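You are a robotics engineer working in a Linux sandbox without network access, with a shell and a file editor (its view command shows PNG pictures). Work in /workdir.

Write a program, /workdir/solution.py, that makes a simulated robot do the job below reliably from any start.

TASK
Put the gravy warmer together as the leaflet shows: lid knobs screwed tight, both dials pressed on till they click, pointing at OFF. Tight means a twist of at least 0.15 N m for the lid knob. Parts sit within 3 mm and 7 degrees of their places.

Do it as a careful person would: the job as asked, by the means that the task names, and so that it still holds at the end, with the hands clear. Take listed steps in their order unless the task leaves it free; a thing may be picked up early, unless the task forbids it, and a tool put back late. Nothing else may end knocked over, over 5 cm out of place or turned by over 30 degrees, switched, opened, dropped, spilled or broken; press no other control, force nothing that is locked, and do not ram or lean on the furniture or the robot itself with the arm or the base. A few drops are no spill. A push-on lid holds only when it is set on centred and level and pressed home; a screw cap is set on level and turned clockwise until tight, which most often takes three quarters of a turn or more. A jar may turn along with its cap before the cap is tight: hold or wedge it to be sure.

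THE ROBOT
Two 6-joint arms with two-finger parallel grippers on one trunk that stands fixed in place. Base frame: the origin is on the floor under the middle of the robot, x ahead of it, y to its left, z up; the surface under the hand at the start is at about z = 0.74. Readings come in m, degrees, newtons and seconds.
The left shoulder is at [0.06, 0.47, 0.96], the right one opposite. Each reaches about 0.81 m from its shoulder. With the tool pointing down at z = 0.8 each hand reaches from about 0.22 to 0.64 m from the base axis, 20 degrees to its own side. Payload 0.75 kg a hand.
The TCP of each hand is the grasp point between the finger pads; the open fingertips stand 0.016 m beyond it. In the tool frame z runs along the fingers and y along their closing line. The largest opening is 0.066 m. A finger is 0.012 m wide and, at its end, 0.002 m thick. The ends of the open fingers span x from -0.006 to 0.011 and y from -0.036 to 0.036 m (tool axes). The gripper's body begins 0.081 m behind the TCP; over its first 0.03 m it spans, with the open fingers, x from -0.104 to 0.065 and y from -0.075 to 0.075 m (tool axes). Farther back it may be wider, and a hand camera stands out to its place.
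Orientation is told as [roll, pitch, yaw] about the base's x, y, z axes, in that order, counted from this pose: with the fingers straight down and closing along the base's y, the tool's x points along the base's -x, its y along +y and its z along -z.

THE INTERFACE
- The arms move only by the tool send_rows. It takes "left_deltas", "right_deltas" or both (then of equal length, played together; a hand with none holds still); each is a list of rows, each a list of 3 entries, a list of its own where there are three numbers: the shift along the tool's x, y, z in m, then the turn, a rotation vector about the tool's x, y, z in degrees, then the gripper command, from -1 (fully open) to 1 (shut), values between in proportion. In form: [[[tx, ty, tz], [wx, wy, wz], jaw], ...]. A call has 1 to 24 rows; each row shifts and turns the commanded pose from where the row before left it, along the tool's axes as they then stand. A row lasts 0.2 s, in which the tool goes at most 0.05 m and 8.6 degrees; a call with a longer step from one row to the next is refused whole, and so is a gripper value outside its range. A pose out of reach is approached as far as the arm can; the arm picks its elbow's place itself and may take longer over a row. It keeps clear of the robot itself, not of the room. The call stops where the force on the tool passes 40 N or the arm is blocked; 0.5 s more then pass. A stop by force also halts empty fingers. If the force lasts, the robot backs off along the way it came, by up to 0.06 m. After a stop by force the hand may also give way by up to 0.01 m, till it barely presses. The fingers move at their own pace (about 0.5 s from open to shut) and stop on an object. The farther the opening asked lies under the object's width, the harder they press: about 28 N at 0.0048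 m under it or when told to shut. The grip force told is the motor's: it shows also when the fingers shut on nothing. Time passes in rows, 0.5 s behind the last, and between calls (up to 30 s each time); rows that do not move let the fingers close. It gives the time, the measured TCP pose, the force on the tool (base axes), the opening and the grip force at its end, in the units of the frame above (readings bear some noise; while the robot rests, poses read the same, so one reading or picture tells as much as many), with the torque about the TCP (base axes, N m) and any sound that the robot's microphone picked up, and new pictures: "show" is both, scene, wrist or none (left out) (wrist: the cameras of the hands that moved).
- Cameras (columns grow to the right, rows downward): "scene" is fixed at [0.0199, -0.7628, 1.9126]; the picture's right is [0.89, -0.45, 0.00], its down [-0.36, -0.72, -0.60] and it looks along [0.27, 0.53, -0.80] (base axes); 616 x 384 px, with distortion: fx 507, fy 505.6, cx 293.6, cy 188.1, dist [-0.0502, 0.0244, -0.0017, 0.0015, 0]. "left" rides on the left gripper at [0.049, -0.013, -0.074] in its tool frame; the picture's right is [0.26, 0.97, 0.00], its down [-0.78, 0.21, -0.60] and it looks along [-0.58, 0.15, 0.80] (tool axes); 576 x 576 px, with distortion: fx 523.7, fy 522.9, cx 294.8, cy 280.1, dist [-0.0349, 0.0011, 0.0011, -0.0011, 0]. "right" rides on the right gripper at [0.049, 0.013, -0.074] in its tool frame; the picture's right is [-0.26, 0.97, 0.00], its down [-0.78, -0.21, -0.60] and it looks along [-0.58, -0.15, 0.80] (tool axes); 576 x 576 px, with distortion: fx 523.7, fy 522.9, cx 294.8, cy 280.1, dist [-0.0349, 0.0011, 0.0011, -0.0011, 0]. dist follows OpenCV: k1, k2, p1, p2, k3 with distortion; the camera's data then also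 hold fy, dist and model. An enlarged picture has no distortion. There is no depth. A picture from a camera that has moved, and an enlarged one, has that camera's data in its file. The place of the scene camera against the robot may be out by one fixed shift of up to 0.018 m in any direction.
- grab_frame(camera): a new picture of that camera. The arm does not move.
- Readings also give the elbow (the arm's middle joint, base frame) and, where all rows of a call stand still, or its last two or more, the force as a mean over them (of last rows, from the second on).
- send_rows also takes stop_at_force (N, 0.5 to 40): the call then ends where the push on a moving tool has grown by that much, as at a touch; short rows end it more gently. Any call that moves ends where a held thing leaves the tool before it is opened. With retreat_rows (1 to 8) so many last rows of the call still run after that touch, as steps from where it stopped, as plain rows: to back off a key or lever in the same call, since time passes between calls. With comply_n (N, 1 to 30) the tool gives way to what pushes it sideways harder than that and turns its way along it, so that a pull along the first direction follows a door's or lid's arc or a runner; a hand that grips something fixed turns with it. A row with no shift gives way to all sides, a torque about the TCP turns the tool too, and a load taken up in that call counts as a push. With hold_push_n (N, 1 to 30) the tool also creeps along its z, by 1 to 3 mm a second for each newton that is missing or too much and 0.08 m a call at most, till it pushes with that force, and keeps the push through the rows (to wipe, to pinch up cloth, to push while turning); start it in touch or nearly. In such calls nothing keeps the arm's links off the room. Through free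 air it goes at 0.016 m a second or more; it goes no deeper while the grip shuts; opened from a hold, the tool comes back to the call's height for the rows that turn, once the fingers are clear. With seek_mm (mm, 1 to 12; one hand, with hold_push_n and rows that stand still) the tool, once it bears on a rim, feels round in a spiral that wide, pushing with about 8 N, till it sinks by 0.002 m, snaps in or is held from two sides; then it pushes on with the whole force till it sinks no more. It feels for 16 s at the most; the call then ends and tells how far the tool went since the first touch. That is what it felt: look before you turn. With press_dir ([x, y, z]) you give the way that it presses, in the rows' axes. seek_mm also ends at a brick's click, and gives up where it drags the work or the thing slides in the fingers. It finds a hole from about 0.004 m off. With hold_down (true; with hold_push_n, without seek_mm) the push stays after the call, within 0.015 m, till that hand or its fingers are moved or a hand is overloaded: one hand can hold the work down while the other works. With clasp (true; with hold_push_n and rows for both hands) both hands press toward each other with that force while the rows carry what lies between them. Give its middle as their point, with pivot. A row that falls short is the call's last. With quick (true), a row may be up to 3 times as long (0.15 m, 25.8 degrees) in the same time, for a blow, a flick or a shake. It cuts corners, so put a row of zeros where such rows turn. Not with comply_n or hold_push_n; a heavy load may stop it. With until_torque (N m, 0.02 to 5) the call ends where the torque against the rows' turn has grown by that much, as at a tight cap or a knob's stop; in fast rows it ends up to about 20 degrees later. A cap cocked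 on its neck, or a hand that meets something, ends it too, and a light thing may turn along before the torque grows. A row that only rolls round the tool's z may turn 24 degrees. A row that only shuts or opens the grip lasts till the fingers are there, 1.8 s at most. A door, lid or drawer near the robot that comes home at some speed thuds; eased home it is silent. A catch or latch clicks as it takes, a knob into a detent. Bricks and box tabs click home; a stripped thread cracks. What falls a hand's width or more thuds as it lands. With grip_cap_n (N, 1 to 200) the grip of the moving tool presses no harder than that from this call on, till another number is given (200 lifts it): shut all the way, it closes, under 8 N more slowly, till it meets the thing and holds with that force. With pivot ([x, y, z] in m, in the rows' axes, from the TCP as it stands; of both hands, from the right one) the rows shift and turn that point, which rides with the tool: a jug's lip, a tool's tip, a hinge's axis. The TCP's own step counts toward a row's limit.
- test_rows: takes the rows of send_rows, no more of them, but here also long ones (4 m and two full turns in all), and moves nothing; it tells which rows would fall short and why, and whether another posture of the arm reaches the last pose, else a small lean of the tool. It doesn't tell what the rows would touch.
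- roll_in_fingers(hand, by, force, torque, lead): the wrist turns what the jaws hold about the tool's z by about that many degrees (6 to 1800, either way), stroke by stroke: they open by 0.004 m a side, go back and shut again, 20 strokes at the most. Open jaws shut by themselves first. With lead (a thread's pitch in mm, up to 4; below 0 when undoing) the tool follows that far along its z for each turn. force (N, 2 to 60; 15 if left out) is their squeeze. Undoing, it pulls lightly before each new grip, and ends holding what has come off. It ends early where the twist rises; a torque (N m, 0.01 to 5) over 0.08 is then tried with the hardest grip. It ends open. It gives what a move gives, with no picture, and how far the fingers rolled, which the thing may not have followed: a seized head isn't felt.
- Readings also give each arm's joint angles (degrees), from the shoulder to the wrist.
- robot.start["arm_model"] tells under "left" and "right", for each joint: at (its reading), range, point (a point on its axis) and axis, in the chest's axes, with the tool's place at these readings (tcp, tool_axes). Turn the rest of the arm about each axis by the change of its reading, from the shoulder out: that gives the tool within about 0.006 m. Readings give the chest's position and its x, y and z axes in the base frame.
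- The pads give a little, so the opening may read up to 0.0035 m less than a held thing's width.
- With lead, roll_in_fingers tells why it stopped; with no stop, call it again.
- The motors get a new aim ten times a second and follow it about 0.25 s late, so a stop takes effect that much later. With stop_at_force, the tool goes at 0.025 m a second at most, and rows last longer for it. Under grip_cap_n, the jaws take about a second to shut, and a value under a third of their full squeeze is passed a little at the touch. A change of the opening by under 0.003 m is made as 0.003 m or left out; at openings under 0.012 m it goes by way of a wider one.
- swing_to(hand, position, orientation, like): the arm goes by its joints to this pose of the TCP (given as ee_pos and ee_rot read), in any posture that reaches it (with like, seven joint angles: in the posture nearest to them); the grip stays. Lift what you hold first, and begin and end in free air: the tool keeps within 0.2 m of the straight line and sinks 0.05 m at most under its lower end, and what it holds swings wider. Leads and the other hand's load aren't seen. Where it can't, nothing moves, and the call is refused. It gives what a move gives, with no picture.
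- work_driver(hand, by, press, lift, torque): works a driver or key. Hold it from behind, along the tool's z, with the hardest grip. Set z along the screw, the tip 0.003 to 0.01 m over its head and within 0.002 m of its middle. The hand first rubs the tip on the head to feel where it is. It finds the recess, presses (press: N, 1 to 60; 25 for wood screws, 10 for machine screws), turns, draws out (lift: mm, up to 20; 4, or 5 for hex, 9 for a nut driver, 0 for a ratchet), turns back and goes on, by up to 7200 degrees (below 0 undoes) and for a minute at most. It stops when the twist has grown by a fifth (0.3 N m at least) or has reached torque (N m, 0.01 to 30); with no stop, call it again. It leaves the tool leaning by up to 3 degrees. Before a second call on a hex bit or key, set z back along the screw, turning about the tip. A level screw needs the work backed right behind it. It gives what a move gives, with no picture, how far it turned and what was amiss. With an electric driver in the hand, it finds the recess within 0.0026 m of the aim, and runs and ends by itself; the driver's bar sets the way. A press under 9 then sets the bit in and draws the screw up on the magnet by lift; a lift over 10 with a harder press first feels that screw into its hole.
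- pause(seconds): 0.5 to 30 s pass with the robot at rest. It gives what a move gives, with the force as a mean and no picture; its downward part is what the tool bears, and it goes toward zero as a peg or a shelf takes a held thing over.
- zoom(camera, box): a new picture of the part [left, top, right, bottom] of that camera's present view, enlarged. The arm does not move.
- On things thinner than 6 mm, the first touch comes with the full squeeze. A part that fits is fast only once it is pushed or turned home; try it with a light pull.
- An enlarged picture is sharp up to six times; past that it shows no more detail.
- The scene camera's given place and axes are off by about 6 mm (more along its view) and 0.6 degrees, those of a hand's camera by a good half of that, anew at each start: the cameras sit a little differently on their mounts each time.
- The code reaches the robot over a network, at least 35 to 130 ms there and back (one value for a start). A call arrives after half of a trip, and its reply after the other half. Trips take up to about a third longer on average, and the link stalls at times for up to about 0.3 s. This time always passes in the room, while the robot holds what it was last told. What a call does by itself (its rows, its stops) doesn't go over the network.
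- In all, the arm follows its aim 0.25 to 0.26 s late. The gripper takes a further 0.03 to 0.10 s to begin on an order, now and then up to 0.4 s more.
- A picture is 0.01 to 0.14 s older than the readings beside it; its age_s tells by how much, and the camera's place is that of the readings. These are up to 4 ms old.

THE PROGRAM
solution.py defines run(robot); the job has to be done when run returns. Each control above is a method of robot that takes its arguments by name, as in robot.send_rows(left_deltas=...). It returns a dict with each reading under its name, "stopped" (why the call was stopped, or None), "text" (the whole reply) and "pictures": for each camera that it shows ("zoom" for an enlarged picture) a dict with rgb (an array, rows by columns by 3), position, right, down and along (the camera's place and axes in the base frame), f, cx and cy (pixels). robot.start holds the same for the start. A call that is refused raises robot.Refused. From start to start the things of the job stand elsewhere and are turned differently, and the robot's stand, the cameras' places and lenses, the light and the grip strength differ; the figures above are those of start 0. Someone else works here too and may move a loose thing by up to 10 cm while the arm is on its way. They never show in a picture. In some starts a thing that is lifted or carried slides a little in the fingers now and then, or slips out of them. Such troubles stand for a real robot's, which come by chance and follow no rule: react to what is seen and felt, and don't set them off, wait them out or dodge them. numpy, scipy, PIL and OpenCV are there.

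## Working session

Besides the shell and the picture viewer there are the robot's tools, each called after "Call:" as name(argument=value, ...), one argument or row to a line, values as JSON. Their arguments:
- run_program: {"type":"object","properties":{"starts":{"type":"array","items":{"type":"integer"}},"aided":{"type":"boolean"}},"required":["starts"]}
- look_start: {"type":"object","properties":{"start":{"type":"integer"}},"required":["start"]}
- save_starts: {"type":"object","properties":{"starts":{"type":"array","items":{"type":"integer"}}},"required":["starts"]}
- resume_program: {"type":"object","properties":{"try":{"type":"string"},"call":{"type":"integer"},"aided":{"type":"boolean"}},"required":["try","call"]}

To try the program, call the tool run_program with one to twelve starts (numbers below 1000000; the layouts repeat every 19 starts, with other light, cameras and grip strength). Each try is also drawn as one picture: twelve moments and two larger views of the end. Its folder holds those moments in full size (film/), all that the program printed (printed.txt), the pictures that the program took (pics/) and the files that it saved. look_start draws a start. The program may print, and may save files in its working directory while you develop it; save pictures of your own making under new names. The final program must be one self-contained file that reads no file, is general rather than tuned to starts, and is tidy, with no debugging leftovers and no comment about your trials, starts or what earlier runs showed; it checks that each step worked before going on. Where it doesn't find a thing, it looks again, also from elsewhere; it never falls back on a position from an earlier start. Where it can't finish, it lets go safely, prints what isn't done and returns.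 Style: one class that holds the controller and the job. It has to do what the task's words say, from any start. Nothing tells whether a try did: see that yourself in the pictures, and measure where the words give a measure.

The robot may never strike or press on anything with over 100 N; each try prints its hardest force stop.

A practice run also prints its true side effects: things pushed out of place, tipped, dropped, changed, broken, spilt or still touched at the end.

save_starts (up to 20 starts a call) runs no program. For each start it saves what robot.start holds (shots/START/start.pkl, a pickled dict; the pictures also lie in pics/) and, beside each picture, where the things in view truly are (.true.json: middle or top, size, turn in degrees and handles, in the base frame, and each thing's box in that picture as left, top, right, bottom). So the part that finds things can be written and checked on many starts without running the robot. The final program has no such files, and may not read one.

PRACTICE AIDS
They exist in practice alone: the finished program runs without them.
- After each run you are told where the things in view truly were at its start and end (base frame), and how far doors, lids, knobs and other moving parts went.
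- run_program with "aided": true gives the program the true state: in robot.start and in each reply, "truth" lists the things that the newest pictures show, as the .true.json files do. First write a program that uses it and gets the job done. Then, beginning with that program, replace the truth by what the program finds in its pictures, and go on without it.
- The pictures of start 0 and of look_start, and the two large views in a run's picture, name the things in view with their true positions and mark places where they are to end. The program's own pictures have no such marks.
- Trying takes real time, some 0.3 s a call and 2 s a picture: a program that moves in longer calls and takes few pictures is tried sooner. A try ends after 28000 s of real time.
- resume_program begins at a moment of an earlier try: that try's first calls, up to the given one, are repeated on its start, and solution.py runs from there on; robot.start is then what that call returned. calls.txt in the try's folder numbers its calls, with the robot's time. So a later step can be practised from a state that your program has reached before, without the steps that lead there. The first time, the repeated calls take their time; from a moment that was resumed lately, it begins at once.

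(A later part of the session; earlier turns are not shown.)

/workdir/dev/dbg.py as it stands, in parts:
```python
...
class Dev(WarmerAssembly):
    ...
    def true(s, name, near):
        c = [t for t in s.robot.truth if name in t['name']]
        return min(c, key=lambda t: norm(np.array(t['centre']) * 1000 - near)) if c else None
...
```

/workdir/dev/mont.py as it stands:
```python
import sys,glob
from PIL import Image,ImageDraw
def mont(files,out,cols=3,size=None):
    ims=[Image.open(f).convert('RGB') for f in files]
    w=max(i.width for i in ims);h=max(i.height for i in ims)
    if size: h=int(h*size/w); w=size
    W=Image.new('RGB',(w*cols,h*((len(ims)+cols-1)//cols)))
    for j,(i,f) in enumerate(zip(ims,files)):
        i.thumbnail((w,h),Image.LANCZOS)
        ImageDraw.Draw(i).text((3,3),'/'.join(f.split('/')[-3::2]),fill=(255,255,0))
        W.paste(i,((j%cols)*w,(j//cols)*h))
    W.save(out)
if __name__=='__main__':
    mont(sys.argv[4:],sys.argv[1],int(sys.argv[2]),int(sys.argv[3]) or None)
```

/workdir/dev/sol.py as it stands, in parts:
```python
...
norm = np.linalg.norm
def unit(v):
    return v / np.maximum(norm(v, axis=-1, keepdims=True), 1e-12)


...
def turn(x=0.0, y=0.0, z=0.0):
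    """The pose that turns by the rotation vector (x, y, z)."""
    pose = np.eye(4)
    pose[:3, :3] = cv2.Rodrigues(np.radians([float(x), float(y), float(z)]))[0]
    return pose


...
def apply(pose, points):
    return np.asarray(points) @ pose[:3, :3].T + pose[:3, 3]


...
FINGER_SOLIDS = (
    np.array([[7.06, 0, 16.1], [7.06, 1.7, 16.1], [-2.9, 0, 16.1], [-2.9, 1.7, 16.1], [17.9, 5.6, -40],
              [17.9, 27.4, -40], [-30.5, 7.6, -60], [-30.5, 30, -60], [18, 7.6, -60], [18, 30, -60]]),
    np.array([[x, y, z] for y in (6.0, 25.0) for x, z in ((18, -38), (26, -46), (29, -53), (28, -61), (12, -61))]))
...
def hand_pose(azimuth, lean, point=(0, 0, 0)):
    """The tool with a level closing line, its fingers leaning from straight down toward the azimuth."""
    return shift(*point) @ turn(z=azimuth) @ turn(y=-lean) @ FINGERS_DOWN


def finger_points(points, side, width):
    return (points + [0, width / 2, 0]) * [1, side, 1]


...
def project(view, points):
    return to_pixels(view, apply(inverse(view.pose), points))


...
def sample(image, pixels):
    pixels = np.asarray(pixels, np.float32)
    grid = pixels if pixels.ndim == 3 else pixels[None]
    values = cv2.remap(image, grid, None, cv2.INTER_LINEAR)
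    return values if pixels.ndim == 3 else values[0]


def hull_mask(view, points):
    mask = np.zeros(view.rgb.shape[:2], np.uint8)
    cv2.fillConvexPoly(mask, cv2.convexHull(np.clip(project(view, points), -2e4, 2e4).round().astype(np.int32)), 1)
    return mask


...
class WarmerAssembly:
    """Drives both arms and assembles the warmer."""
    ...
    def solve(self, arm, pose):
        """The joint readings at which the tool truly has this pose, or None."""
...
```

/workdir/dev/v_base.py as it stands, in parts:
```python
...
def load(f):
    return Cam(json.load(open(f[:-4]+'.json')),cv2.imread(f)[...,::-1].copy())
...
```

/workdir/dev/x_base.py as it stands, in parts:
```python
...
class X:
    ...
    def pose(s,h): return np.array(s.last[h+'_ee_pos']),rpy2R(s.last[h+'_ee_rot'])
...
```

Call:
run_program(
  starts=[1,13],
  aided=true,
)

```text
start 1: the program ran to its end; ended at 77 s after 50 calls; force stops 0; side effects: none; picture: runs/008_start1/film.png
truly, at the start (base frame, m): gravy warmer middle [0.467, 0.042, 0.786], turned -92.0 degrees; red crock middle [0.646, 0.386, 0.786], turned -10.0 degrees; crock lid middle [0.39, 0.286, 0.772], turned -89.0 degrees; knob collar middle [0.541, 0.404, 0.757], turned -89.0 degrees; cream crock middle [0.549, -0.257, 0.79], turned -93.0 degrees; crock lid middle [0.357, -0.298, 0.772], turned -159.0 degrees; knob collar middle [0.602, -0.384, 0.757], turned -111.0 degrees; lid knob middle [0.486, 0.412, 0.765], turned 71.0 degrees; heat dial middle [0.328, 0.417, 0.761], turned 134.0 degrees; lid knob middle [0.494, -0.409, 0.765], turned -83.0 degrees; heat dial middle [0.465, -0.467, 0.749], turned -40.0 degrees; left crock board middle [0.468, 0.325, 0.746], turned -89.0 degrees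; right crock board middle [0.485, -0.331, 0.746], turned -83.0 degrees
truly, at the end (base frame, m): gravy warmer middle [0.467, 0.042, 0.786], turned -92.0 degrees; red crock middle [0.646, 0.386, 0.786], turned -10.0 degrees; crock lid middle [0.39, 0.286, 0.772], turned -89.0 degrees; cream crock middle [0.549, -0.257, 0.79], turned -93.0 degrees; crock lid middle [0.357, -0.298, 0.772], turned -159.0 degrees; knob collar middle [0.602, -0.384, 0.757], turned -111.0 degrees; lid knob middle [0.486, 0.412, 0.765], turned 71.0 degrees; heat dial middle [0.328, 0.417, 0.761], turned 134.0 degrees; lid knob middle [0.494, -0.409, 0.765], turned -83.0 degrees; heat dial middle [0.465, -0.467, 0.749], turned -40.0 degrees; blue napkin middle [0.496, -0.59, 0.759], its own corners [[0.532, -0.484, 0.741], [0.586, -0.597, 0.741], [0.408, -0.671, 0.742], [0.48, -0.6, 0.784]], 24% lying open; left crock board middle [0.468, 0.325, 0.746], turned -89.0 degrees; right crock board middle [0.485, -0.331, 0.746], turned -83.0 degrees
fingers (np.float64(1.0), array([ 0.65, -0.1 , -0.18, -3.68,  1.08,  7.53]))
warmer (np.float64(0.74), np.int64(236)) [466.2   39.56 820.   -94.82] 18
   ('0.85', 255, array([-0.54,  1.26,  0.81, -3.1 ,  9.56,  2.63])) [ 0.01  0.25  0.52 -0.32 -0.08 -0.  ]
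   ('0.85', 311, array([ 0.11,  0.03,  0.12, -0.18, -1.01,  0.15])) [-0.22 -0.13 -0.38  0.21  0.23 -0.32]
   ('0.81', 251, array([-0.1 , -0.05, -0.07,  0.07,  0.3 ,  0.25])) [ 0.23  0.1  -0.09 -0.3   0.05  0.41]
   ('0.83', 183, array([-0.11, -0.02, -0.18,  0.13, -0.06,  0.62])) [ 0.04  0.57  0.36 -0.23  0.23  0.3 ]
   ('0.83', 214, array([-0.13,  0.04, -0.02,  0.32, -0.64, -0.24])) [-0.15 -0.31 -0.27  0.47 -0.11 -0.38]
fingers (np.float64(1.0), array([-0.09, -0.15, -0.09,  3.54,  0.96, -1.  ]))
warmer (np.float64(0.85), np.int64(251)) [474.39  36.28 820.08 -92.46] 49
   ('0.92', 349, array([ 0.19, -0.01,  0.04, -0.53,  0.35,  1.54])) [ 0.03  0.49 -0.13 -0.45  0.36  0.26]
   ('0.90', 287, array([-0.2 , -0.26,  0.15,  0.24,  2.61, -0.35])) [-0.09  0.34 -0.27  0.45 -0.01 -0.21]
   ('0.91', 298, array([ 0.15, -0.09,  0.06, -1.49,  0.6 ,  0.82])) [ 0.12 -0.2   0.38 -0.25 -0.24  0.69]
   ('0.98', 295, array([ 0.23, -0.08, -0.02,  0.28, -0.44,  0.6 ])) [-0.09  0.13  0.12  0.14 -0.01 -0.47]
   ('0.93', 233, array([-0.05, -0.12,  0.12, -0.23,  0.04,  0.08])) [-0.15  0.06  0.06  0.15 -0.33 -0.2 ]
[ -0.49   0.55  -0.45   0.82  -1.69  -2.3   -0.15   0.33   0.5   -0.59   1.16  -8.37  -0.72   0.4    0.    -0.38   0.     0.72   0.02  -0.07   0.02   0.02   2.33   2.95 475.36  38.74 820.14 -92.5 ] 64

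start 13: the program ran to its end; ended at 77 s after 50 calls; force stops 0; side effects: none; picture: runs/008_start13/film.png
truly, at the start (base frame, m): gravy warmer middle [0.443, 0.02, 0.786], turned -89.0 degrees; red crock middle [0.596, 0.308, 0.788], turned -176.0 degrees; crock lid middle [0.352, 0.287, 0.772], turned -90.0 degrees; knob collar middle [0.496, 0.417, 0.757], turned 127.0 degrees; cream crock middle [0.593, -0.303, 0.786], turned 6.0 degrees; crock lid middle [0.336, -0.241, 0.772], turned -88.0 degrees; knob collar middle [0.31, -0.451, 0.745], turned -16.0 degrees; lid knob middle [0.425, 0.422, 0.765], turned 88.0 degrees; heat dial middle [0.303, 0.417, 0.761], turned 12.0 degrees; lid knob middle [0.436, -0.398, 0.757], turned 2.0 degrees; heat dial middle [0.247, -0.345, 0.755], turned -79.0 degrees; left crock board middle [0.43, 0.325, 0.746], turned -90.0 degrees; right crock board middle [0.416, -0.276, 0.746], turned -88.0 degrees; warmer leaflet middle [0.74, -0.008, 0.873], turned -89.0 degrees
truly, at the end (base frame, m): gravy warmer middle [0.443, 0.02, 0.786], turned -89.0 degrees; red crock middle [0.596, 0.308, 0.788], turned -176.0 degrees; crock lid middle [0.352, 0.287, 0.772], turned -90.0 degrees; knob collar middle [0.496, 0.417, 0.757], turned 127.0 degrees; cream crock middle [0.593, -0.303, 0.786], turned 6.0 degrees; crock lid middle [0.336, -0.241, 0.772], turned -88.0 degrees; knob collar middle [0.31, -0.451, 0.745], turned -16.0 degrees; lid knob middle [0.425, 0.422, 0.765], turned 88.0 degrees; heat dial middle [0.303, 0.417, 0.761], turned 12.0 degrees; lid knob middle [0.436, -0.398, 0.757], turned 2.0 degrees; heat dial middle [0.247, -0.345, 0.755], turned -79.0 degrees; blue napkin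 middle [0.446, -0.59, 0.759], its own corners [[0.482, -0.484, 0.741], [0.536, -0.597, 0.741], [0.358, -0.671, 0.742], [0.43, -0.6, 0.784]], 24% lying open; left crock board middle [0.43, 0.325, 0.746], turned -90.0 degrees; right crock board middle [0.416, -0.276, 0.746], turned -88.0 degrees
fingers (np.float64(1.0), array([ 0.25, -0.21,  0.16, -8.81,  3.36,  2.51]))
warmer (np.float64(0.75), np.int64(218)) [443.72  27.98 819.99 -89.56] 18
   ('0.85', 280, array([-0.49,  0.62,  0.59, -1.48,  6.92,  3.81])) [-0.    0.75 -0.38 -0.08  0.33  0.17]
   ('0.88', 328, array([-0.08, -0.12, -0.09,  0.79, -1.12,  0.68])) [-0.06 -0.4   0.1   0.23 -0.21 -0.16]
   ('0.79', 245, array([ 0.03, -0.03, -0.15,  1.01,  0.15,  0.69])) [ 0.3  -0.17 -0.18 -0.35  0.55  0.43]
   ('0.78', 214, array([-0.16, -0.18, -0.22,  0.94, -0.35,  0.59])) [-0.08  0.14  0.22 -0.54 -0.25  0.26]
   ('0.87', 233, array([-0.06, -0.04, -0.08,  0.31, -0.88,  0.28])) [-0.2  -0.3   0.07  0.86 -0.24 -0.79]
fingers (np.float64(1.0), array([-0.01, -0.08,  0.18,  0.82, -3.78, -3.16]))
warmer (np.float64(0.9), np.int64(207)) [449.66  19.26 820.   -89.25] 49
   ('0.96', 359, array([-0.02,  0.27,  0.  , -0.97, -0.74,  0.55])) [ 0.24 -0.06  0.39 -0.21 -0.32  0.33]
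   ('0.89', 298, array([-0.41,  0.32,  0.29, -1.86, -1.83, -0.68])) [ 0.07 -0.07  0.54  0.03 -0.26  0.25]
   ('0.90', 270, array([-0.11,  0.1 ,  0.15, -1.16, -0.53,  0.46])) [ 0.06 -0.02 -0.17  0.19  0.54 -0.09]
   ('0.95', 248, array([-0.04,  0.01, -0.02,  0.29, -0.74,  0.02])) [ 0.2   0.05  0.12 -0.45 -0.24  0.11]
   ('0.92', 232, array([-0.21,  0.03,  0.28, -1.07, -1.24, -0.08])) [-0.07  0.09 -0.29  0.36  0.37 -0.53]
[ -1.11   0.94  -0.57   3.75  -1.     1.06   0.05   0.39   0.05  -1.59  -5.94  -7.59   0.84   1.06  -0.63  -3.34  -0.86   2.57  -0.09   0.03  -0.15   3.83  -2.2    2.5  450.49  19.62 820.07 -89.1 ] 64
```

```bash
cd /workdir && ls runs/008_start13/pics | head -60 | tr '\n' ' ' && python3 dev/mont.py v/a.png 6 330 $(ls runs/008_start13/pics/*zoom.png)
```

```text
000_left.json 000_left.png 000_right.json 000_right.png 000_scene.json 000_scene.png 005_zoom.json 005_zoom.png 007_zoom.json 007_zoom.png 009_zoom.json 009_zoom.png 012_zoom.json 012_zoom.png 014_zoom.json 014_zoom.png 017_zoom.json 017_zoom.png 018_zoom.json 018_zoom.png 020_zoom.json 020_zoom.png 023_zoom.json 023_zoom.png 025_zoom.json 025_zoom.png 028_zoom.json 028_zoom.png 030_zoom.json 030_zoom.png 034_zoom.json 034_zoom.png 036_zoom.json 036_zoom.png 039_zoom.json 039_zoom.png 041_zoom.json 041_zoom.png 043_zoom.json 043_zoom.png 046_zoom.json 046_zoom.png 047_zoom.json 047_zoom.png 049_zoom.json 049_zoom.png 052_zoom.json 052_zoom.png 054_zoom.json 054_zoom.png 057_zoom.json 057_zoom.png 059_zoom.json 059_zoom.png 
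```

View /workdir/v/a.png

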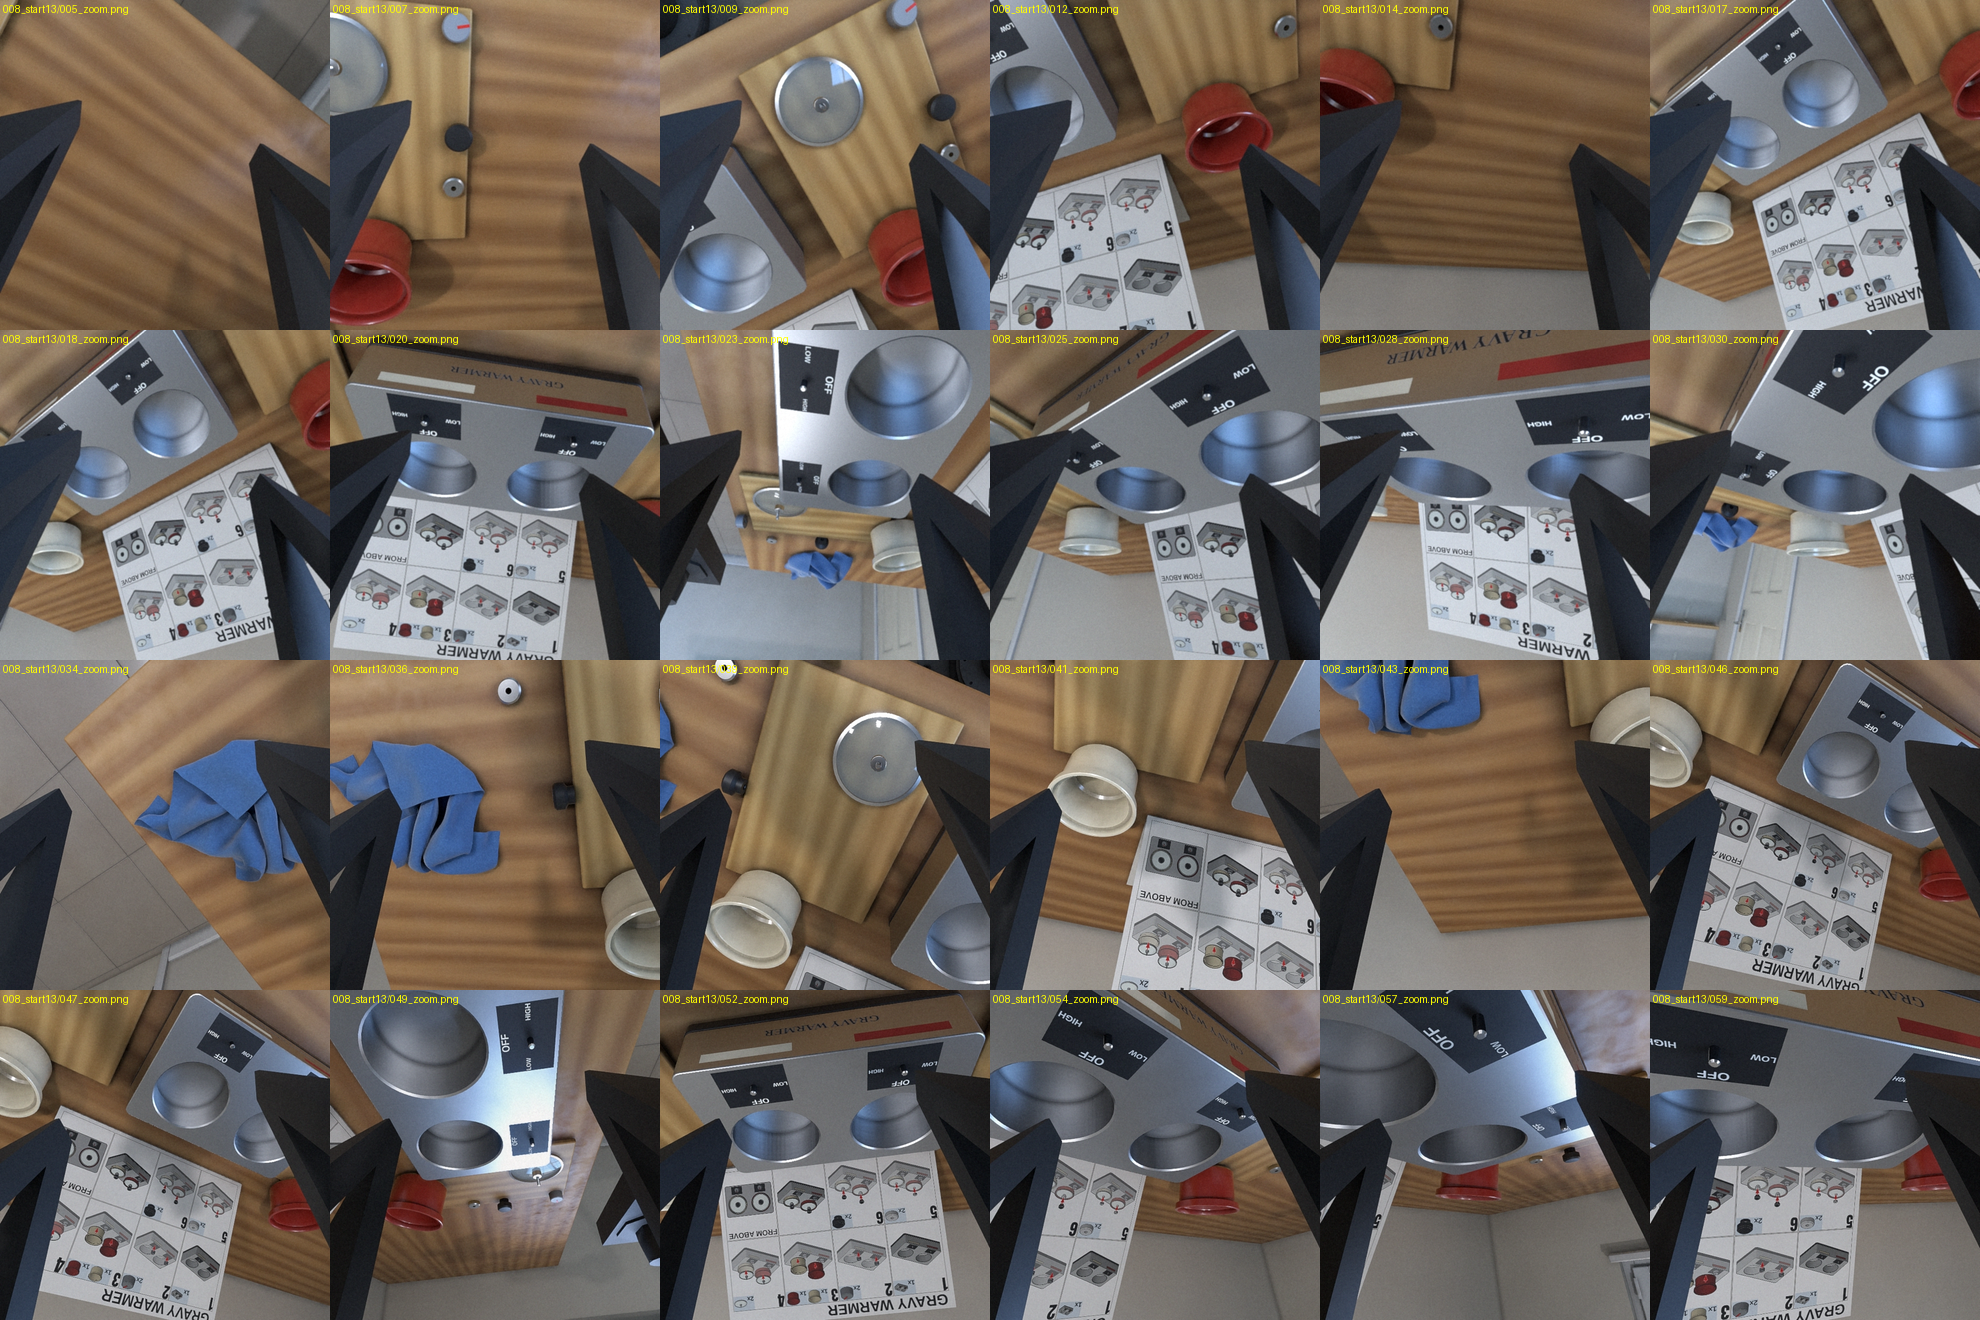

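```bash
cd /workdir && cat > dev/off.py <<'E'
import sys,glob,json,pickle
sys.path.insert(0,'/workdir/dev')
from sol import *
class Fake:
    Refused=Exception
    def __init__(s,k=0): s.start=pickle.load(open('/workdir/shots/%d/start.pkl'%k,'rb'))
def job(k=0): return WarmerAssembly(Fake(k))
E
cat > dev/t2.py <<'E'
from off import *
j=job(); arm=j.arms[0]
G=np.array([[x,y,755] for x in range(200,790,15) for y in range(120,640,15)],float)
G=G[norm(G[:,:2]-arm.shoulder[:2],axis=1)<760]
C=[]
for az in range(-50,30,8):
  for r in range(200,520,40):
    for lean in (-30,-20,-10,0):
      for z in (1020,1060,1100,1140):
       for da in (0,):
        P=hand_pose(az+da,lean,arm.shoulder*[1,1,0]+apply(turn(z=az),[r,0,z]))
        q=j.solve(arm,P)
        if q is None or q[4]>116 or q[2]<27: continue
        v=Record(pose=P@arm.mount,rgb=np.zeros((576,576,3)),focal=511,centre=np.array([288,288]))
        hid=sum(hull_mask(v,apply(P,finger_points(s,side,66))) for s in FINGER_SOLIDS for side in (1,-1))
        clear=cv2.erode((hid==0).astype('u1'),np.ones((61,61)),borderValue=0)
        d=G-v.pose[:3,3]
        ok=(sample(clear,project(v,G))>0)&(-unit(d)[:,2]>np.cos(np.radians(42)))
        C.append(((az,r,lean,z,da),ok,q))
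print(len(C),len(G))
rng=np.random.default_rng(0)
M=np.array([c[1] for c in C])
for n in (3,4,5,6):
    best=None
    for t in range(30):
        S=list(rng.integers(len(C),size=n))
        for it in range(4):
            for k in range(n):
                cnt=M[[s for i,s in enumerate(S) if i!=k]].sum(0)
                S[k]=np.argmax(M@np.where(cnt==0,1,np.where(cnt==1,.2,0)))
        cnt=M[S].sum(0); sc=(cnt>0).mean()+.2*(cnt>1).mean()
        if best is None or sc>best[0]: best=(sc,list(S),(cnt>0).mean(),(cnt>1).mean())
    print(n,best[2:],[C[s][0] for s in best[1]])
for s in best[1]: print(C[s][0],C[s][2])
E
cd dev && python3 t2.py
```

```text
790 1381
3 (np.float64(0.8964518464880521), np.float64(0.21361332367849384)) [(-2, 320, -10, 1140, 0), (-42, 200, -20, 1100, 0), (-26, 400, 0, 1140, 0)]
4 (np.float64(0.9601737871107893), np.float64(0.4279507603186097)) [(-26, 400, -10, 1100, 0), (-50, 200, -20, 1100, 0), (-2, 240, -20, 1100, 0), (-2, 400, -10, 1100, 0)]
5 (np.float64(0.9927588703837799), np.float64(0.6154960173787111)) [(-26, 440, 0, 1140, 0), (-2, 400, -10, 1100, 0), (-50, 200, -20, 1100, 0), (-34, 280, -10, 1140, 0), (6, 240, -20, 1100, 0)]
6 (np.float64(0.9949312092686459), np.float64(0.779145546705286)) [(-10, 240, -20, 1100, 0), (-2, 400, -10, 1100, 0), (-26, 440, 0, 1140, 0), (-50, 200, -20, 1100, 0), (-2, 320, -10, 1140, 0), (-42, 280, -10, 1140, 0)]
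(-10, 240, -20, 1100, 0) [-10.    -9.53  95.34   0.   114.19   0.  ]
(-2, 400, -10, 1100, 0) [ -2.    16.42  60.92   0.   112.66   0.  ]
(-26, 440, 0, 1140, 0) [-26.    21.72  44.06   0.   114.22  -0.  ]
(-50, 200, -20, 1100, 0) [-50.   -17.01 102.55  -0.   114.46  -0.  ]
(-2, 320, -10, 1140, 0) [ -2.     1.02  73.95  -0.   115.03  -0.  ]
(-42, 280, -10, 1140, 0) [-42.    -6.85  83.03   0.   113.83   0.  ]
```

Call:
save_starts(
  starts=[19,20,21,22,23,24,39,40,41,42],
)

```text
shots/19: start.pkl, pics/000_scene.true.json, pics/000_right.true.json, pics/000_left.true.json
shots/20: start.pkl, pics/000_scene.true.json, pics/000_right.true.json, pics/000_left.true.json
shots/21: start.pkl, pics/000_scene.true.json, pics/000_right.true.json, pics/000_left.true.json
shots/22: start.pkl, pics/000_scene.true.json, pics/000_right.true.json, pics/000_left.true.json
shots/23: start.pkl, pics/000_scene.true.json, pics/000_right.true.json, pics/000_left.true.json
shots/24: start.pkl, pics/000_scene.true.json, pics/000_right.true.json, pics/000_left.true.json
shots/39: start.pkl, pics/000_scene.true.json, pics/000_right.true.json, pics/000_left.true.json
shots/40: start.pkl, pics/000_scene.true.json, pics/000_right.true.json, pics/000_left.true.json
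shots/41: start.pkl, pics/000_scene.true.json, pics/000_right.true.json, pics/000_left.true.json
shots/42: start.pkl, pics/000_scene.true.json, pics/000_right.true.json, pics/000_left.true.json
```

```bash
cd /workdir && python3 - <<'E'
import json,pickle
for a in (1,20,39,2,21,40,4,23,42):
    t=json.load(open(f'shots/{a}/pics/000_scene.true.json'))
    t=t if isinstance(t,list) else t.get('things',t)
    s=pickle.load(open(f'shots/{a}/start.pkl','rb'))
    print(a,s['chest position'],s['chest axes'][0],[(x['name'][-6:],x['centre'],x.get('yaw',x.get('turn'))) for x in t if x['name'] in('gravy warmer','heat dial','red crock')])
print(t[:3])
E
python3 dev/mont.py v/a.png 3 616 shots/{1,20,39,4,23,42}/pics/000_scene.png
```

```text
1 [0.0001, -0.0001, 0.9599] [1.0, 0.0004, 0.0] [('warmer', [0.467, 0.042, 0.786], -92.0), (' crock', [0.646, 0.386, 0.786], -10.0), ('t dial', [0.328, 0.417, 0.761], 134.0), ('t dial', [0.465, -0.467, 0.749], -40.0)]
20 [-0.0001, 0.0001, 0.9599] [1.0, 0.0, 0.0] [('warmer', [0.467, 0.042, 0.786], -92.0), (' crock', [0.647, 0.386, 0.786], -10.0), ('t dial', [0.328, 0.417, 0.761], 134.0), ('t dial', [0.465, -0.468, 0.749], -40.0)]
39 [-0.0, 0.0, 0.9601] [1.0, 0.0004, 0.0] [('warmer', [0.467, 0.042, 0.786], -92.0), (' crock', [0.646, 0.386, 0.786], -10.0), ('t dial', [0.328, 0.417, 0.761], 134.0), ('t dial', [0.465, -0.467, 0.749], -40.0)]
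2 [0.0002, -0.0, 0.96] [1.0, 0.0, 0.0] [('warmer', [0.524, 0.02, 0.786], -172.0), (' crock', [0.607, 0.287, 0.79], -95.0), ('t dial', [0.448, 0.458, 0.756], 135.0), ('t dial', [0.478, -0.444, 0.755], -78.0)]
21 [0.0001, -0.0, 0.96] [1.0, 0.0, 0.0] [('warmer', [0.524, 0.02, 0.786], -172.0), (' crock', [0.607, 0.287, 0.79], -95.0), ('t dial', [0.448, 0.458, 0.756], 135.0), ('t dial', [0.478, -0.444, 0.755], -78.0)]
40 [-0.0001, -0.0001, 0.9602] [1.0, 0.0004, 0.0] [('warmer', [0.524, 0.02, 0.786], -172.0), (' crock', [0.607, 0.287, 0.79], -95.0), ('t dial', [0.448, 0.458, 0.756], 135.0), ('t dial', [0.478, -0.443, 0.755], -78.0)]
4 [-0.0, -0.0001, 0.96] [1.0, 0.0004, 0.0] [('warmer', [0.409, 0.07, 0.786], -113.0), (' crock', [0.505, 0.337, 0.79], -90.0), ('t dial', [0.38, -0.329, 0.761], -102.0)]
23 [-0.0, 0.0, 0.96] [1.0, 0.0, 0.0] [('warmer', [0.409, 0.07, 0.786], -113.0), (' crock', [0.505, 0.337, 0.79], -90.0), ('t dial', [0.291, 0.511, 0.755], 11.0), ('t dial', [0.38, -0.329, 0.761], -102.0)]
42 [0.0002, -0.0001, 0.9601] [1.0, 0.0004, 0.0] [('warmer', [0.409, 0.07, 0.786], -113.0), (' crock', [0.505, 0.337, 0.79], -90.0), ('t dial', [0.291, 0.511, 0.755], 11.0), ('t dial', [0.38, -0.329, 0.761], -102.0)]
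[{'name': 'gravy warmer', 'centre': [0.409, 0.07, 0.786], 'size': [0.3, 0.196, 0.093], 'yaw': -113.0, 'tilt': 0, 'foot_top_z': [0.74, 0.833], 'box': [228, 131, 336, 234]}, {'name': 'red crock', 'centre': [0.505, 0.337, 0.79], 'size': [0.12, 0.12, 0.077], 'yaw': -90.0, 'tilt': 0, 'foot_top_z': [0.752, 0.829], 'box': [200, 220, 246, 269]}, {'name': 'crock lid', 'centre': [0.352, 0.337, 0.772], 'size': [0.108, 0.108, 0.041], 'yaw': -90.0, 'tilt': 0, 'foot_top_z': [0.752, 0.793], 'box': [260, 245, 300, 283]}]
```

View /workdir/v/a.png

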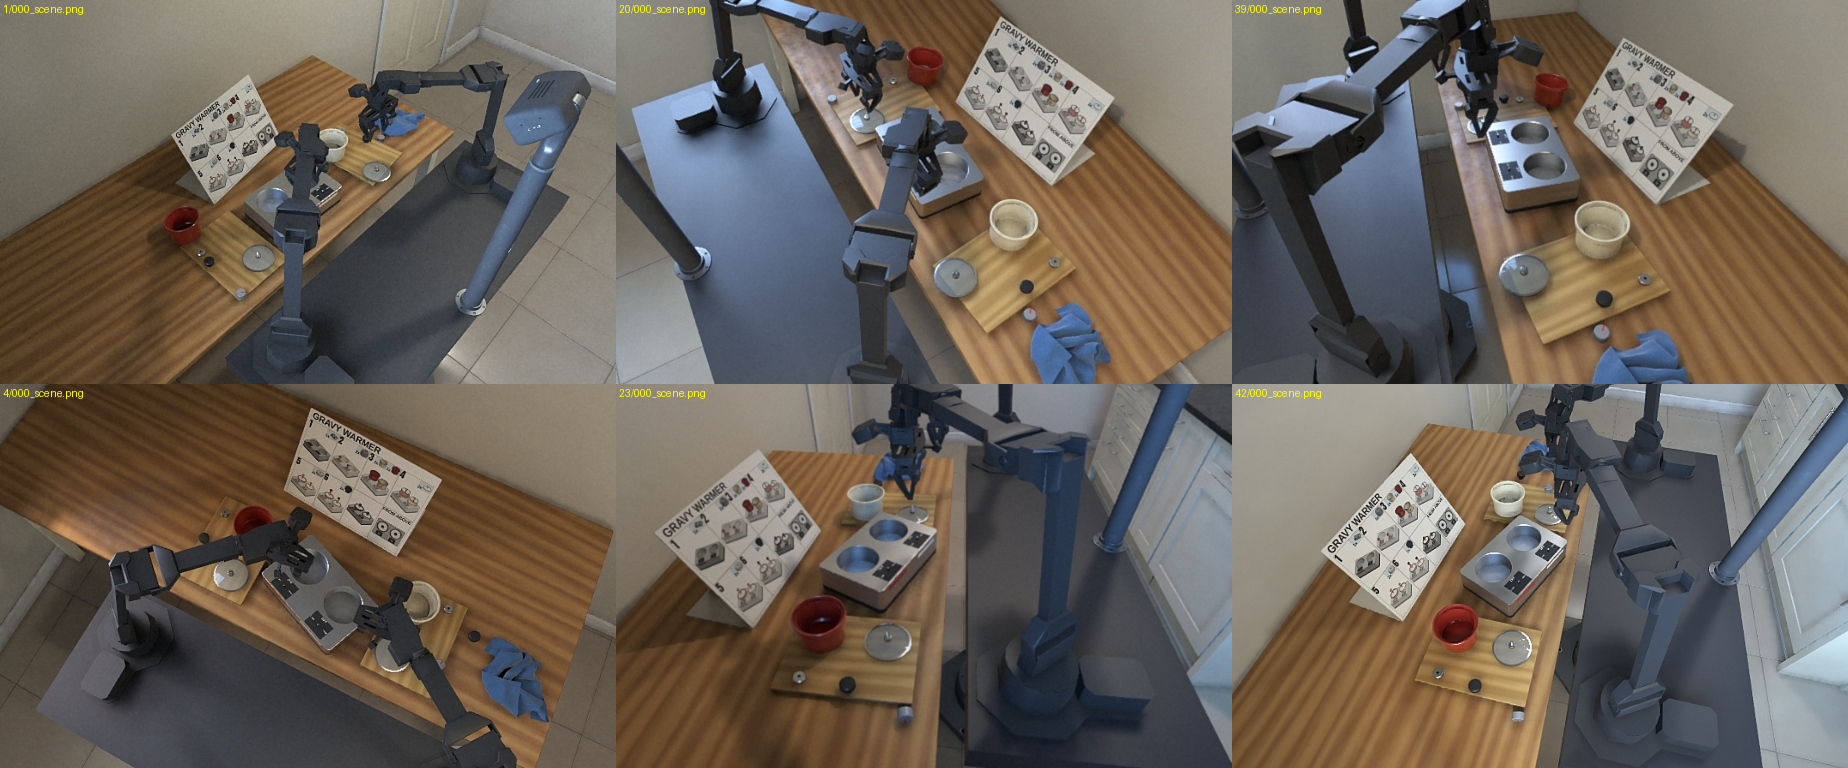

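```bash
cd /workdir && cat dev/x2.py && ls runs/004_start4/pics/*zoom.png | wc -l && python3 dev/mont.py v/a.png 6 330 $(ls runs/004_start4/pics/*zoom.png)
```

```text
def run(robot):
    x=X(robot); t0=time.time()
    x.go('left',[.3,.55,1.0],tool(15,0),quiet=True)
    x.go('right',[.3,-.55,1.0],tool(-15,0),quiet=True)
    c=x.pic('scene')['pictures']['scene']
    t=x.truth['gravy warmer']
    W=np.array(t['centre'][:2]+[.82]);Rw=Rz(t['yaw'])
    u=proj(c,W);b=.2*c['f']/np.linalg.norm(W-c['position'])
    x.zoom('scene',[u[0]-b,u[1]-b*.8,u[0]+b,u[1]+b*.8])
    rng=np.random.default_rng(1)
    for h in('right','left'):
        n=0
        while n<22:
            P=W+Rw@[rng.uniform(-.08,.08),rng.uniform(-.06,.02),0]
            R=tool(azim(h,P)+rng.uniform(-70,70),rng.uniform(-15,40),rng.uniform(-10,10))
            p=lookat(h,P,R,rng.uniform(.17,.36),(295,200))
            if not ok(h,p,R) or p[2]<.875 or p[0]>W[0]+.1: continue
            if abs(IK(h,p,R)[3])>70 or IK(h,p,R)[4]<25: continue
            n+=1
            x.go(h,p,R,hold=2,tag='w',quiet=True)
            x.pic(h,'w')
        x.go(h,[.3,.55*(1 if h=='left' else -1),1.0],tool(0,0))
    print('real',time.time()-t0)
    h='right'
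    P=W+Rw@[.07,-.06,.08];R=tool(azim(h,P),30)
    x.go(h,P,R,quiet=True,tag='s')
    for d in ([0,0,-1],[0,0,1],Rz(azim(h,P))[:,0],-Rz(azim(h,P))[:,0],Rz(azim(h,P))[:,1],-Rz(azim(h,P))[:,1]):
        for i in range(20):
            P=P+np.array(d)*.001
            x.go(h,P,R,quiet=True,tag='s')
    for i in range(3): x.note(robot.pause(seconds=3),'p')
    print('real',time.time()-t0)
    x.save()
15
```

View /workdir/v/a.png

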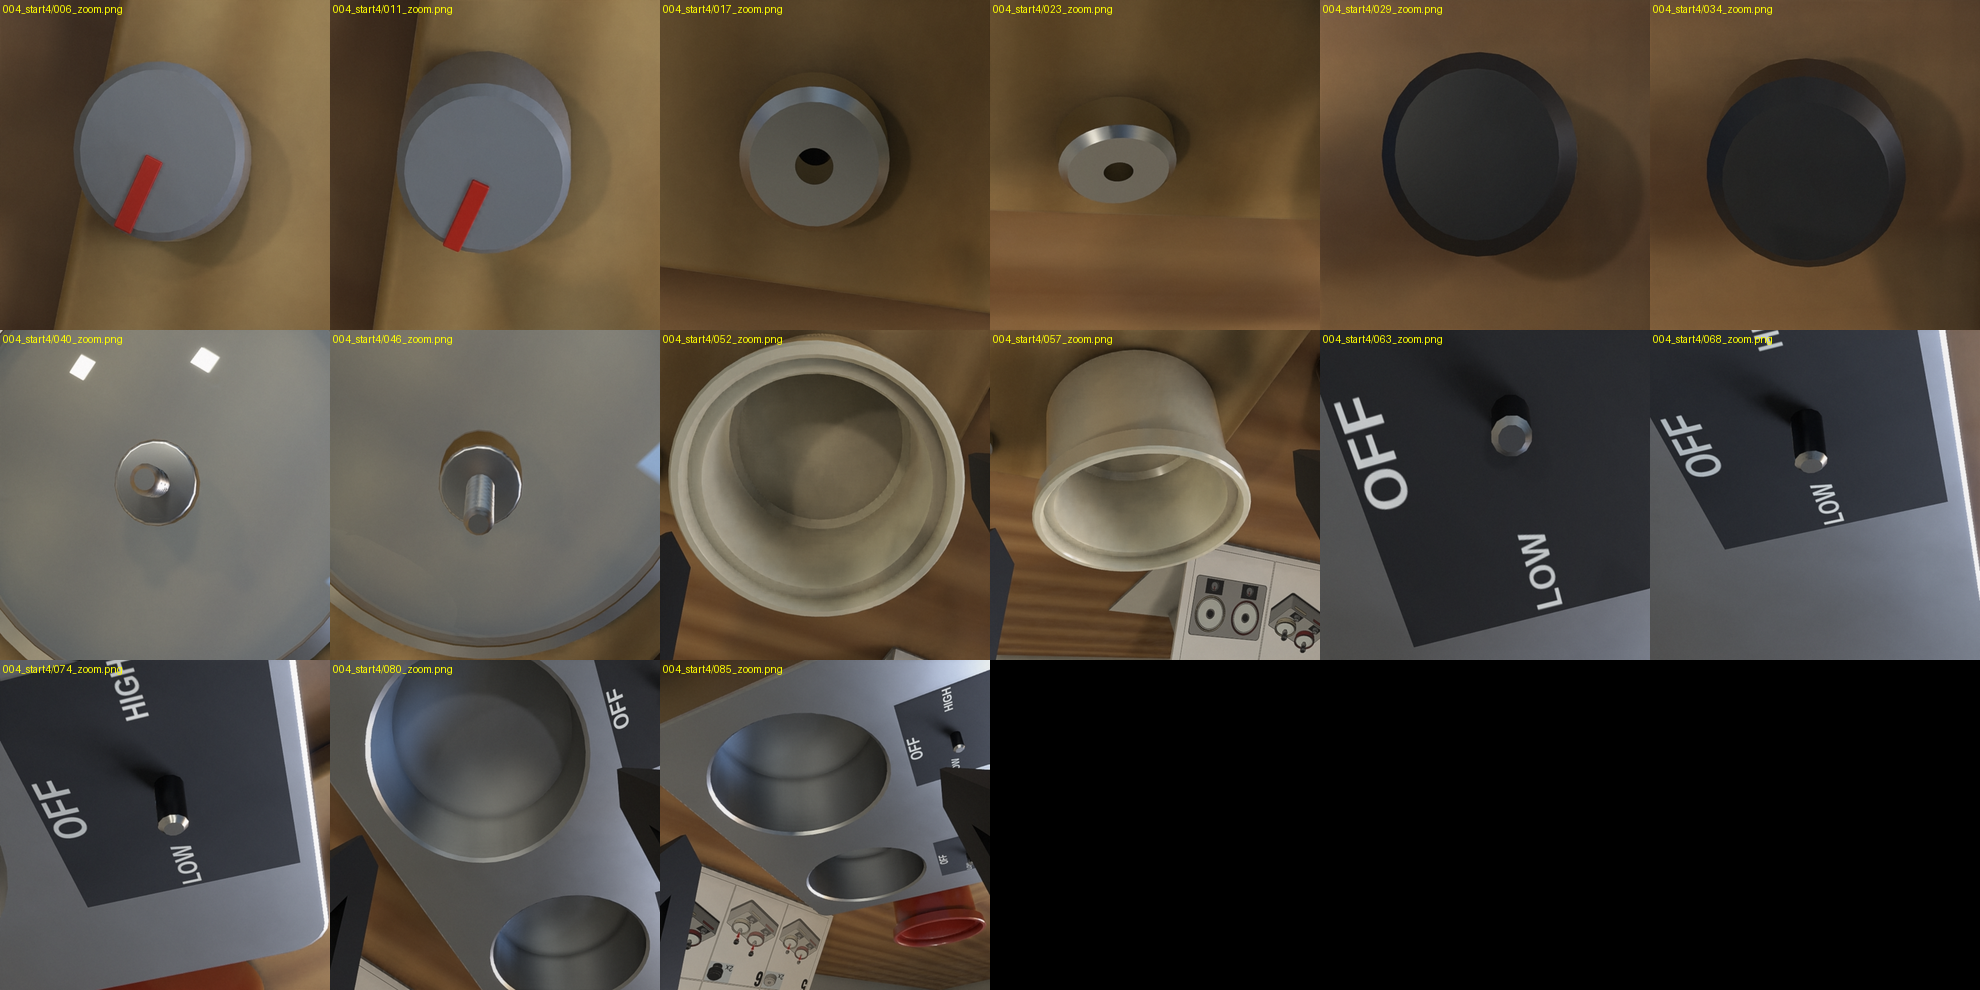

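```bash
cd /workdir && cat > dev/lay.py <<'E'
import json,glob,pickle,numpy as np
def layouts():
    L={}
    for d in glob.glob('/workdir/shots/*'):
        k=int(d.split('/')[-1])%19
        for f in glob.glob(d+'/pics/*.true.json'):
            t=json.load(open(f)); t=t if isinstance(t,list) else t['things']
            for x in t:
                if not any(y['name']==x['name'] and np.linalg.norm(np.subtract(y['centre'],x['centre']))<.02 for y in L.setdefault(k,[])): L[k].append(x)
    return L
if __name__=='__main__':
    L=layouts()
    for k in sorted(L):
        s='%2d '%k
        for side in (1,-1):
            for n in ('d crock' if side>0 else 'm crock','crock lid','collar','lid knob','dial'):
                c=[x for x in L[k] if x['name'].endswith(n) and x['centre'][1]*side>0]
                s+=n.split()[-1][:2]+(' %d,%d,%d'%tuple(np.round(np.array(c[0]['centre'])*1000-[0,0,740]))+('t%d'%c[0]['tilt'] if c[0]['tilt'] else '') if c else '?')+' '
            s+='| '
        print(s)
E
python3 dev/lay.py
```

```text
 0 cr 565,296,50 li 352,320,32 co 574,429,17 kn? di 385,473,9 | cr 555,-247,50 li 402,-247,32 co 620,-341,17 kn 509,-374,25 di 420,-440,9 | 
 1 cr 646,386,46t10 li 390,286,32 co 541,404,17 kn 486,412,25 di 328,417,21 | cr 549,-257,50 li 357,-298,32 co 602,-384,17 kn 494,-409,25 di 465,-467,9 | 
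 2 cr 607,287,50 li 409,315,32 co 594,417,17 kn 542,409,25 di 448,458,16t38 | cr 699,-342,47t10 li 446,-301,32 co 595,-248,17 kn 571,-387,25 di 478,-444,15t32 | 
 3 cr 546,289,50 li 317,305,32t14 co 551,404,17 kn 476,408,25 di 415,438,21 | cr 567,-187,50 li 402,-247,32 co 345,-344,17 kn 513,-448,13 di 372,-422,9 | 
 4 cr 505,337,50 li 352,337,32 co 523,455,17 kn 415,467,25 di 291,511,15t90 | cr 505,-197,50 li 352,-197,32 co 548,-291,17 kn 504,-391,13 di 380,-329,21 | 
 5 cr 596,300,50 li 443,297,32 co 608,398,17 kn 550,411,25 di 408,419,21 | cr 577,-217,50 li 378,-257,32 co 467,-162,17 kn 569,-433,13 di 392,-373,16t33 | 
 6 cr 599,243,50 li 446,175,32t13 co 620,344,17 kn 558,362,25 di 424,300,21 | cr 605,-297,50 li 452,-297,32 co 729,-356,5 kn 620,-477,13 di 426,-438,21 | 
 7 cr 555,387,50 li 398,425,32 co 555,503,17 kn 504,529,25 di 393,548,15t31 | cr 620,-202,46t10 li 354,-141,32 co 617,-311,5 kn 419,-259,25 di 307,-256,21 | 
 8 cr 546,238,50 li 335,192,32 co 531,353,17 kn 456,343,25 di 282,353,15t89 | cr 555,-297,50 li 402,-297,32 co 416,-517,5 kn 522,-503,13 di 467,-425,21 | 
 9 cr 535,357,50 li 345,367,32 co? kn 498,515,25 di 396,481,21 | cr 554,-145,50 li 376,-139,32 co 371,-333,5 kn 551,-306,13t3 di 386,-241,21 | 
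10 cr 593,255,48t13 li 365,233,32 co 524,372,17 kn 430,353,25 di 257,401,15t88 | cr 491,-302,50 li 307,-300,32 co 571,-170,5 kn 454,-409,25 di 409,-496,9 | 
11 cr 594,293,50 li 425,312,32 co 617,418,17 kn 537,398,25 di 460,407,21 | cr 602,-215,50 li 396,-238,32 co 575,-464,5 kn 518,-417,13 di 410,-354,21 | 
12 cr 564,341,46t10 li 311,244,32 co 434,366,17 kn 386,362,25 di 325,402,16t35 | cr 452,-282,50 li 299,-280,32 co 331,-472,5 kn 480,-480,13 di 317,-393,21 | 
13 cr 596,308,48t12 li 352,287,32 co 496,417,17 kn 425,422,25 di 303,417,21 | cr 593,-303,46t10 li 336,-241,32 co 310,-451,5 kn 436,-398,17t90 di 247,-345,15t90 | 
14 cr 609,338,50 li 448,348,32 co 606,435,17 kn 520,467,25 di 375,485,21 | cr 611,-226,50 li 405,-231,32 co? kn 496,-410,13 di 417,-357,21 | 
15 cr 542,253,50 li 345,320,32 co 559,403,17 kn 486,421,25 di 370,493,16t34 | cr 572,-236,50 li 343,-283,32 co 562,-330,17 kn 448,-438,13 di 392,-432,16t32 | 
16 cr 611,296,50 li 460,277,32 co 581,420,17 kn 522,402,25 di 403,361,21 | cr 590,-218,50 li 395,-198,32 co 616,-447,5 kn 528,-350,25 di 334,-352,9 | 
17 cr 559,296,50 li 407,315,32 co 573,411,17 kn 499,420,25 di 451,448,21 | cr 555,-247,50 li 334,-267,32 co 720,-293,5 kn 429,-433,13 di 336,-404,16t43 | 
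18 cr 563,250,50 li 390,250,32 co? kn 465,357,25 di 308,371,15t30 | cr 559,-291,50 li 406,-290,32 co 548,-495,5 kn 479,-494,13t180 di 353,-479,9 | 
```

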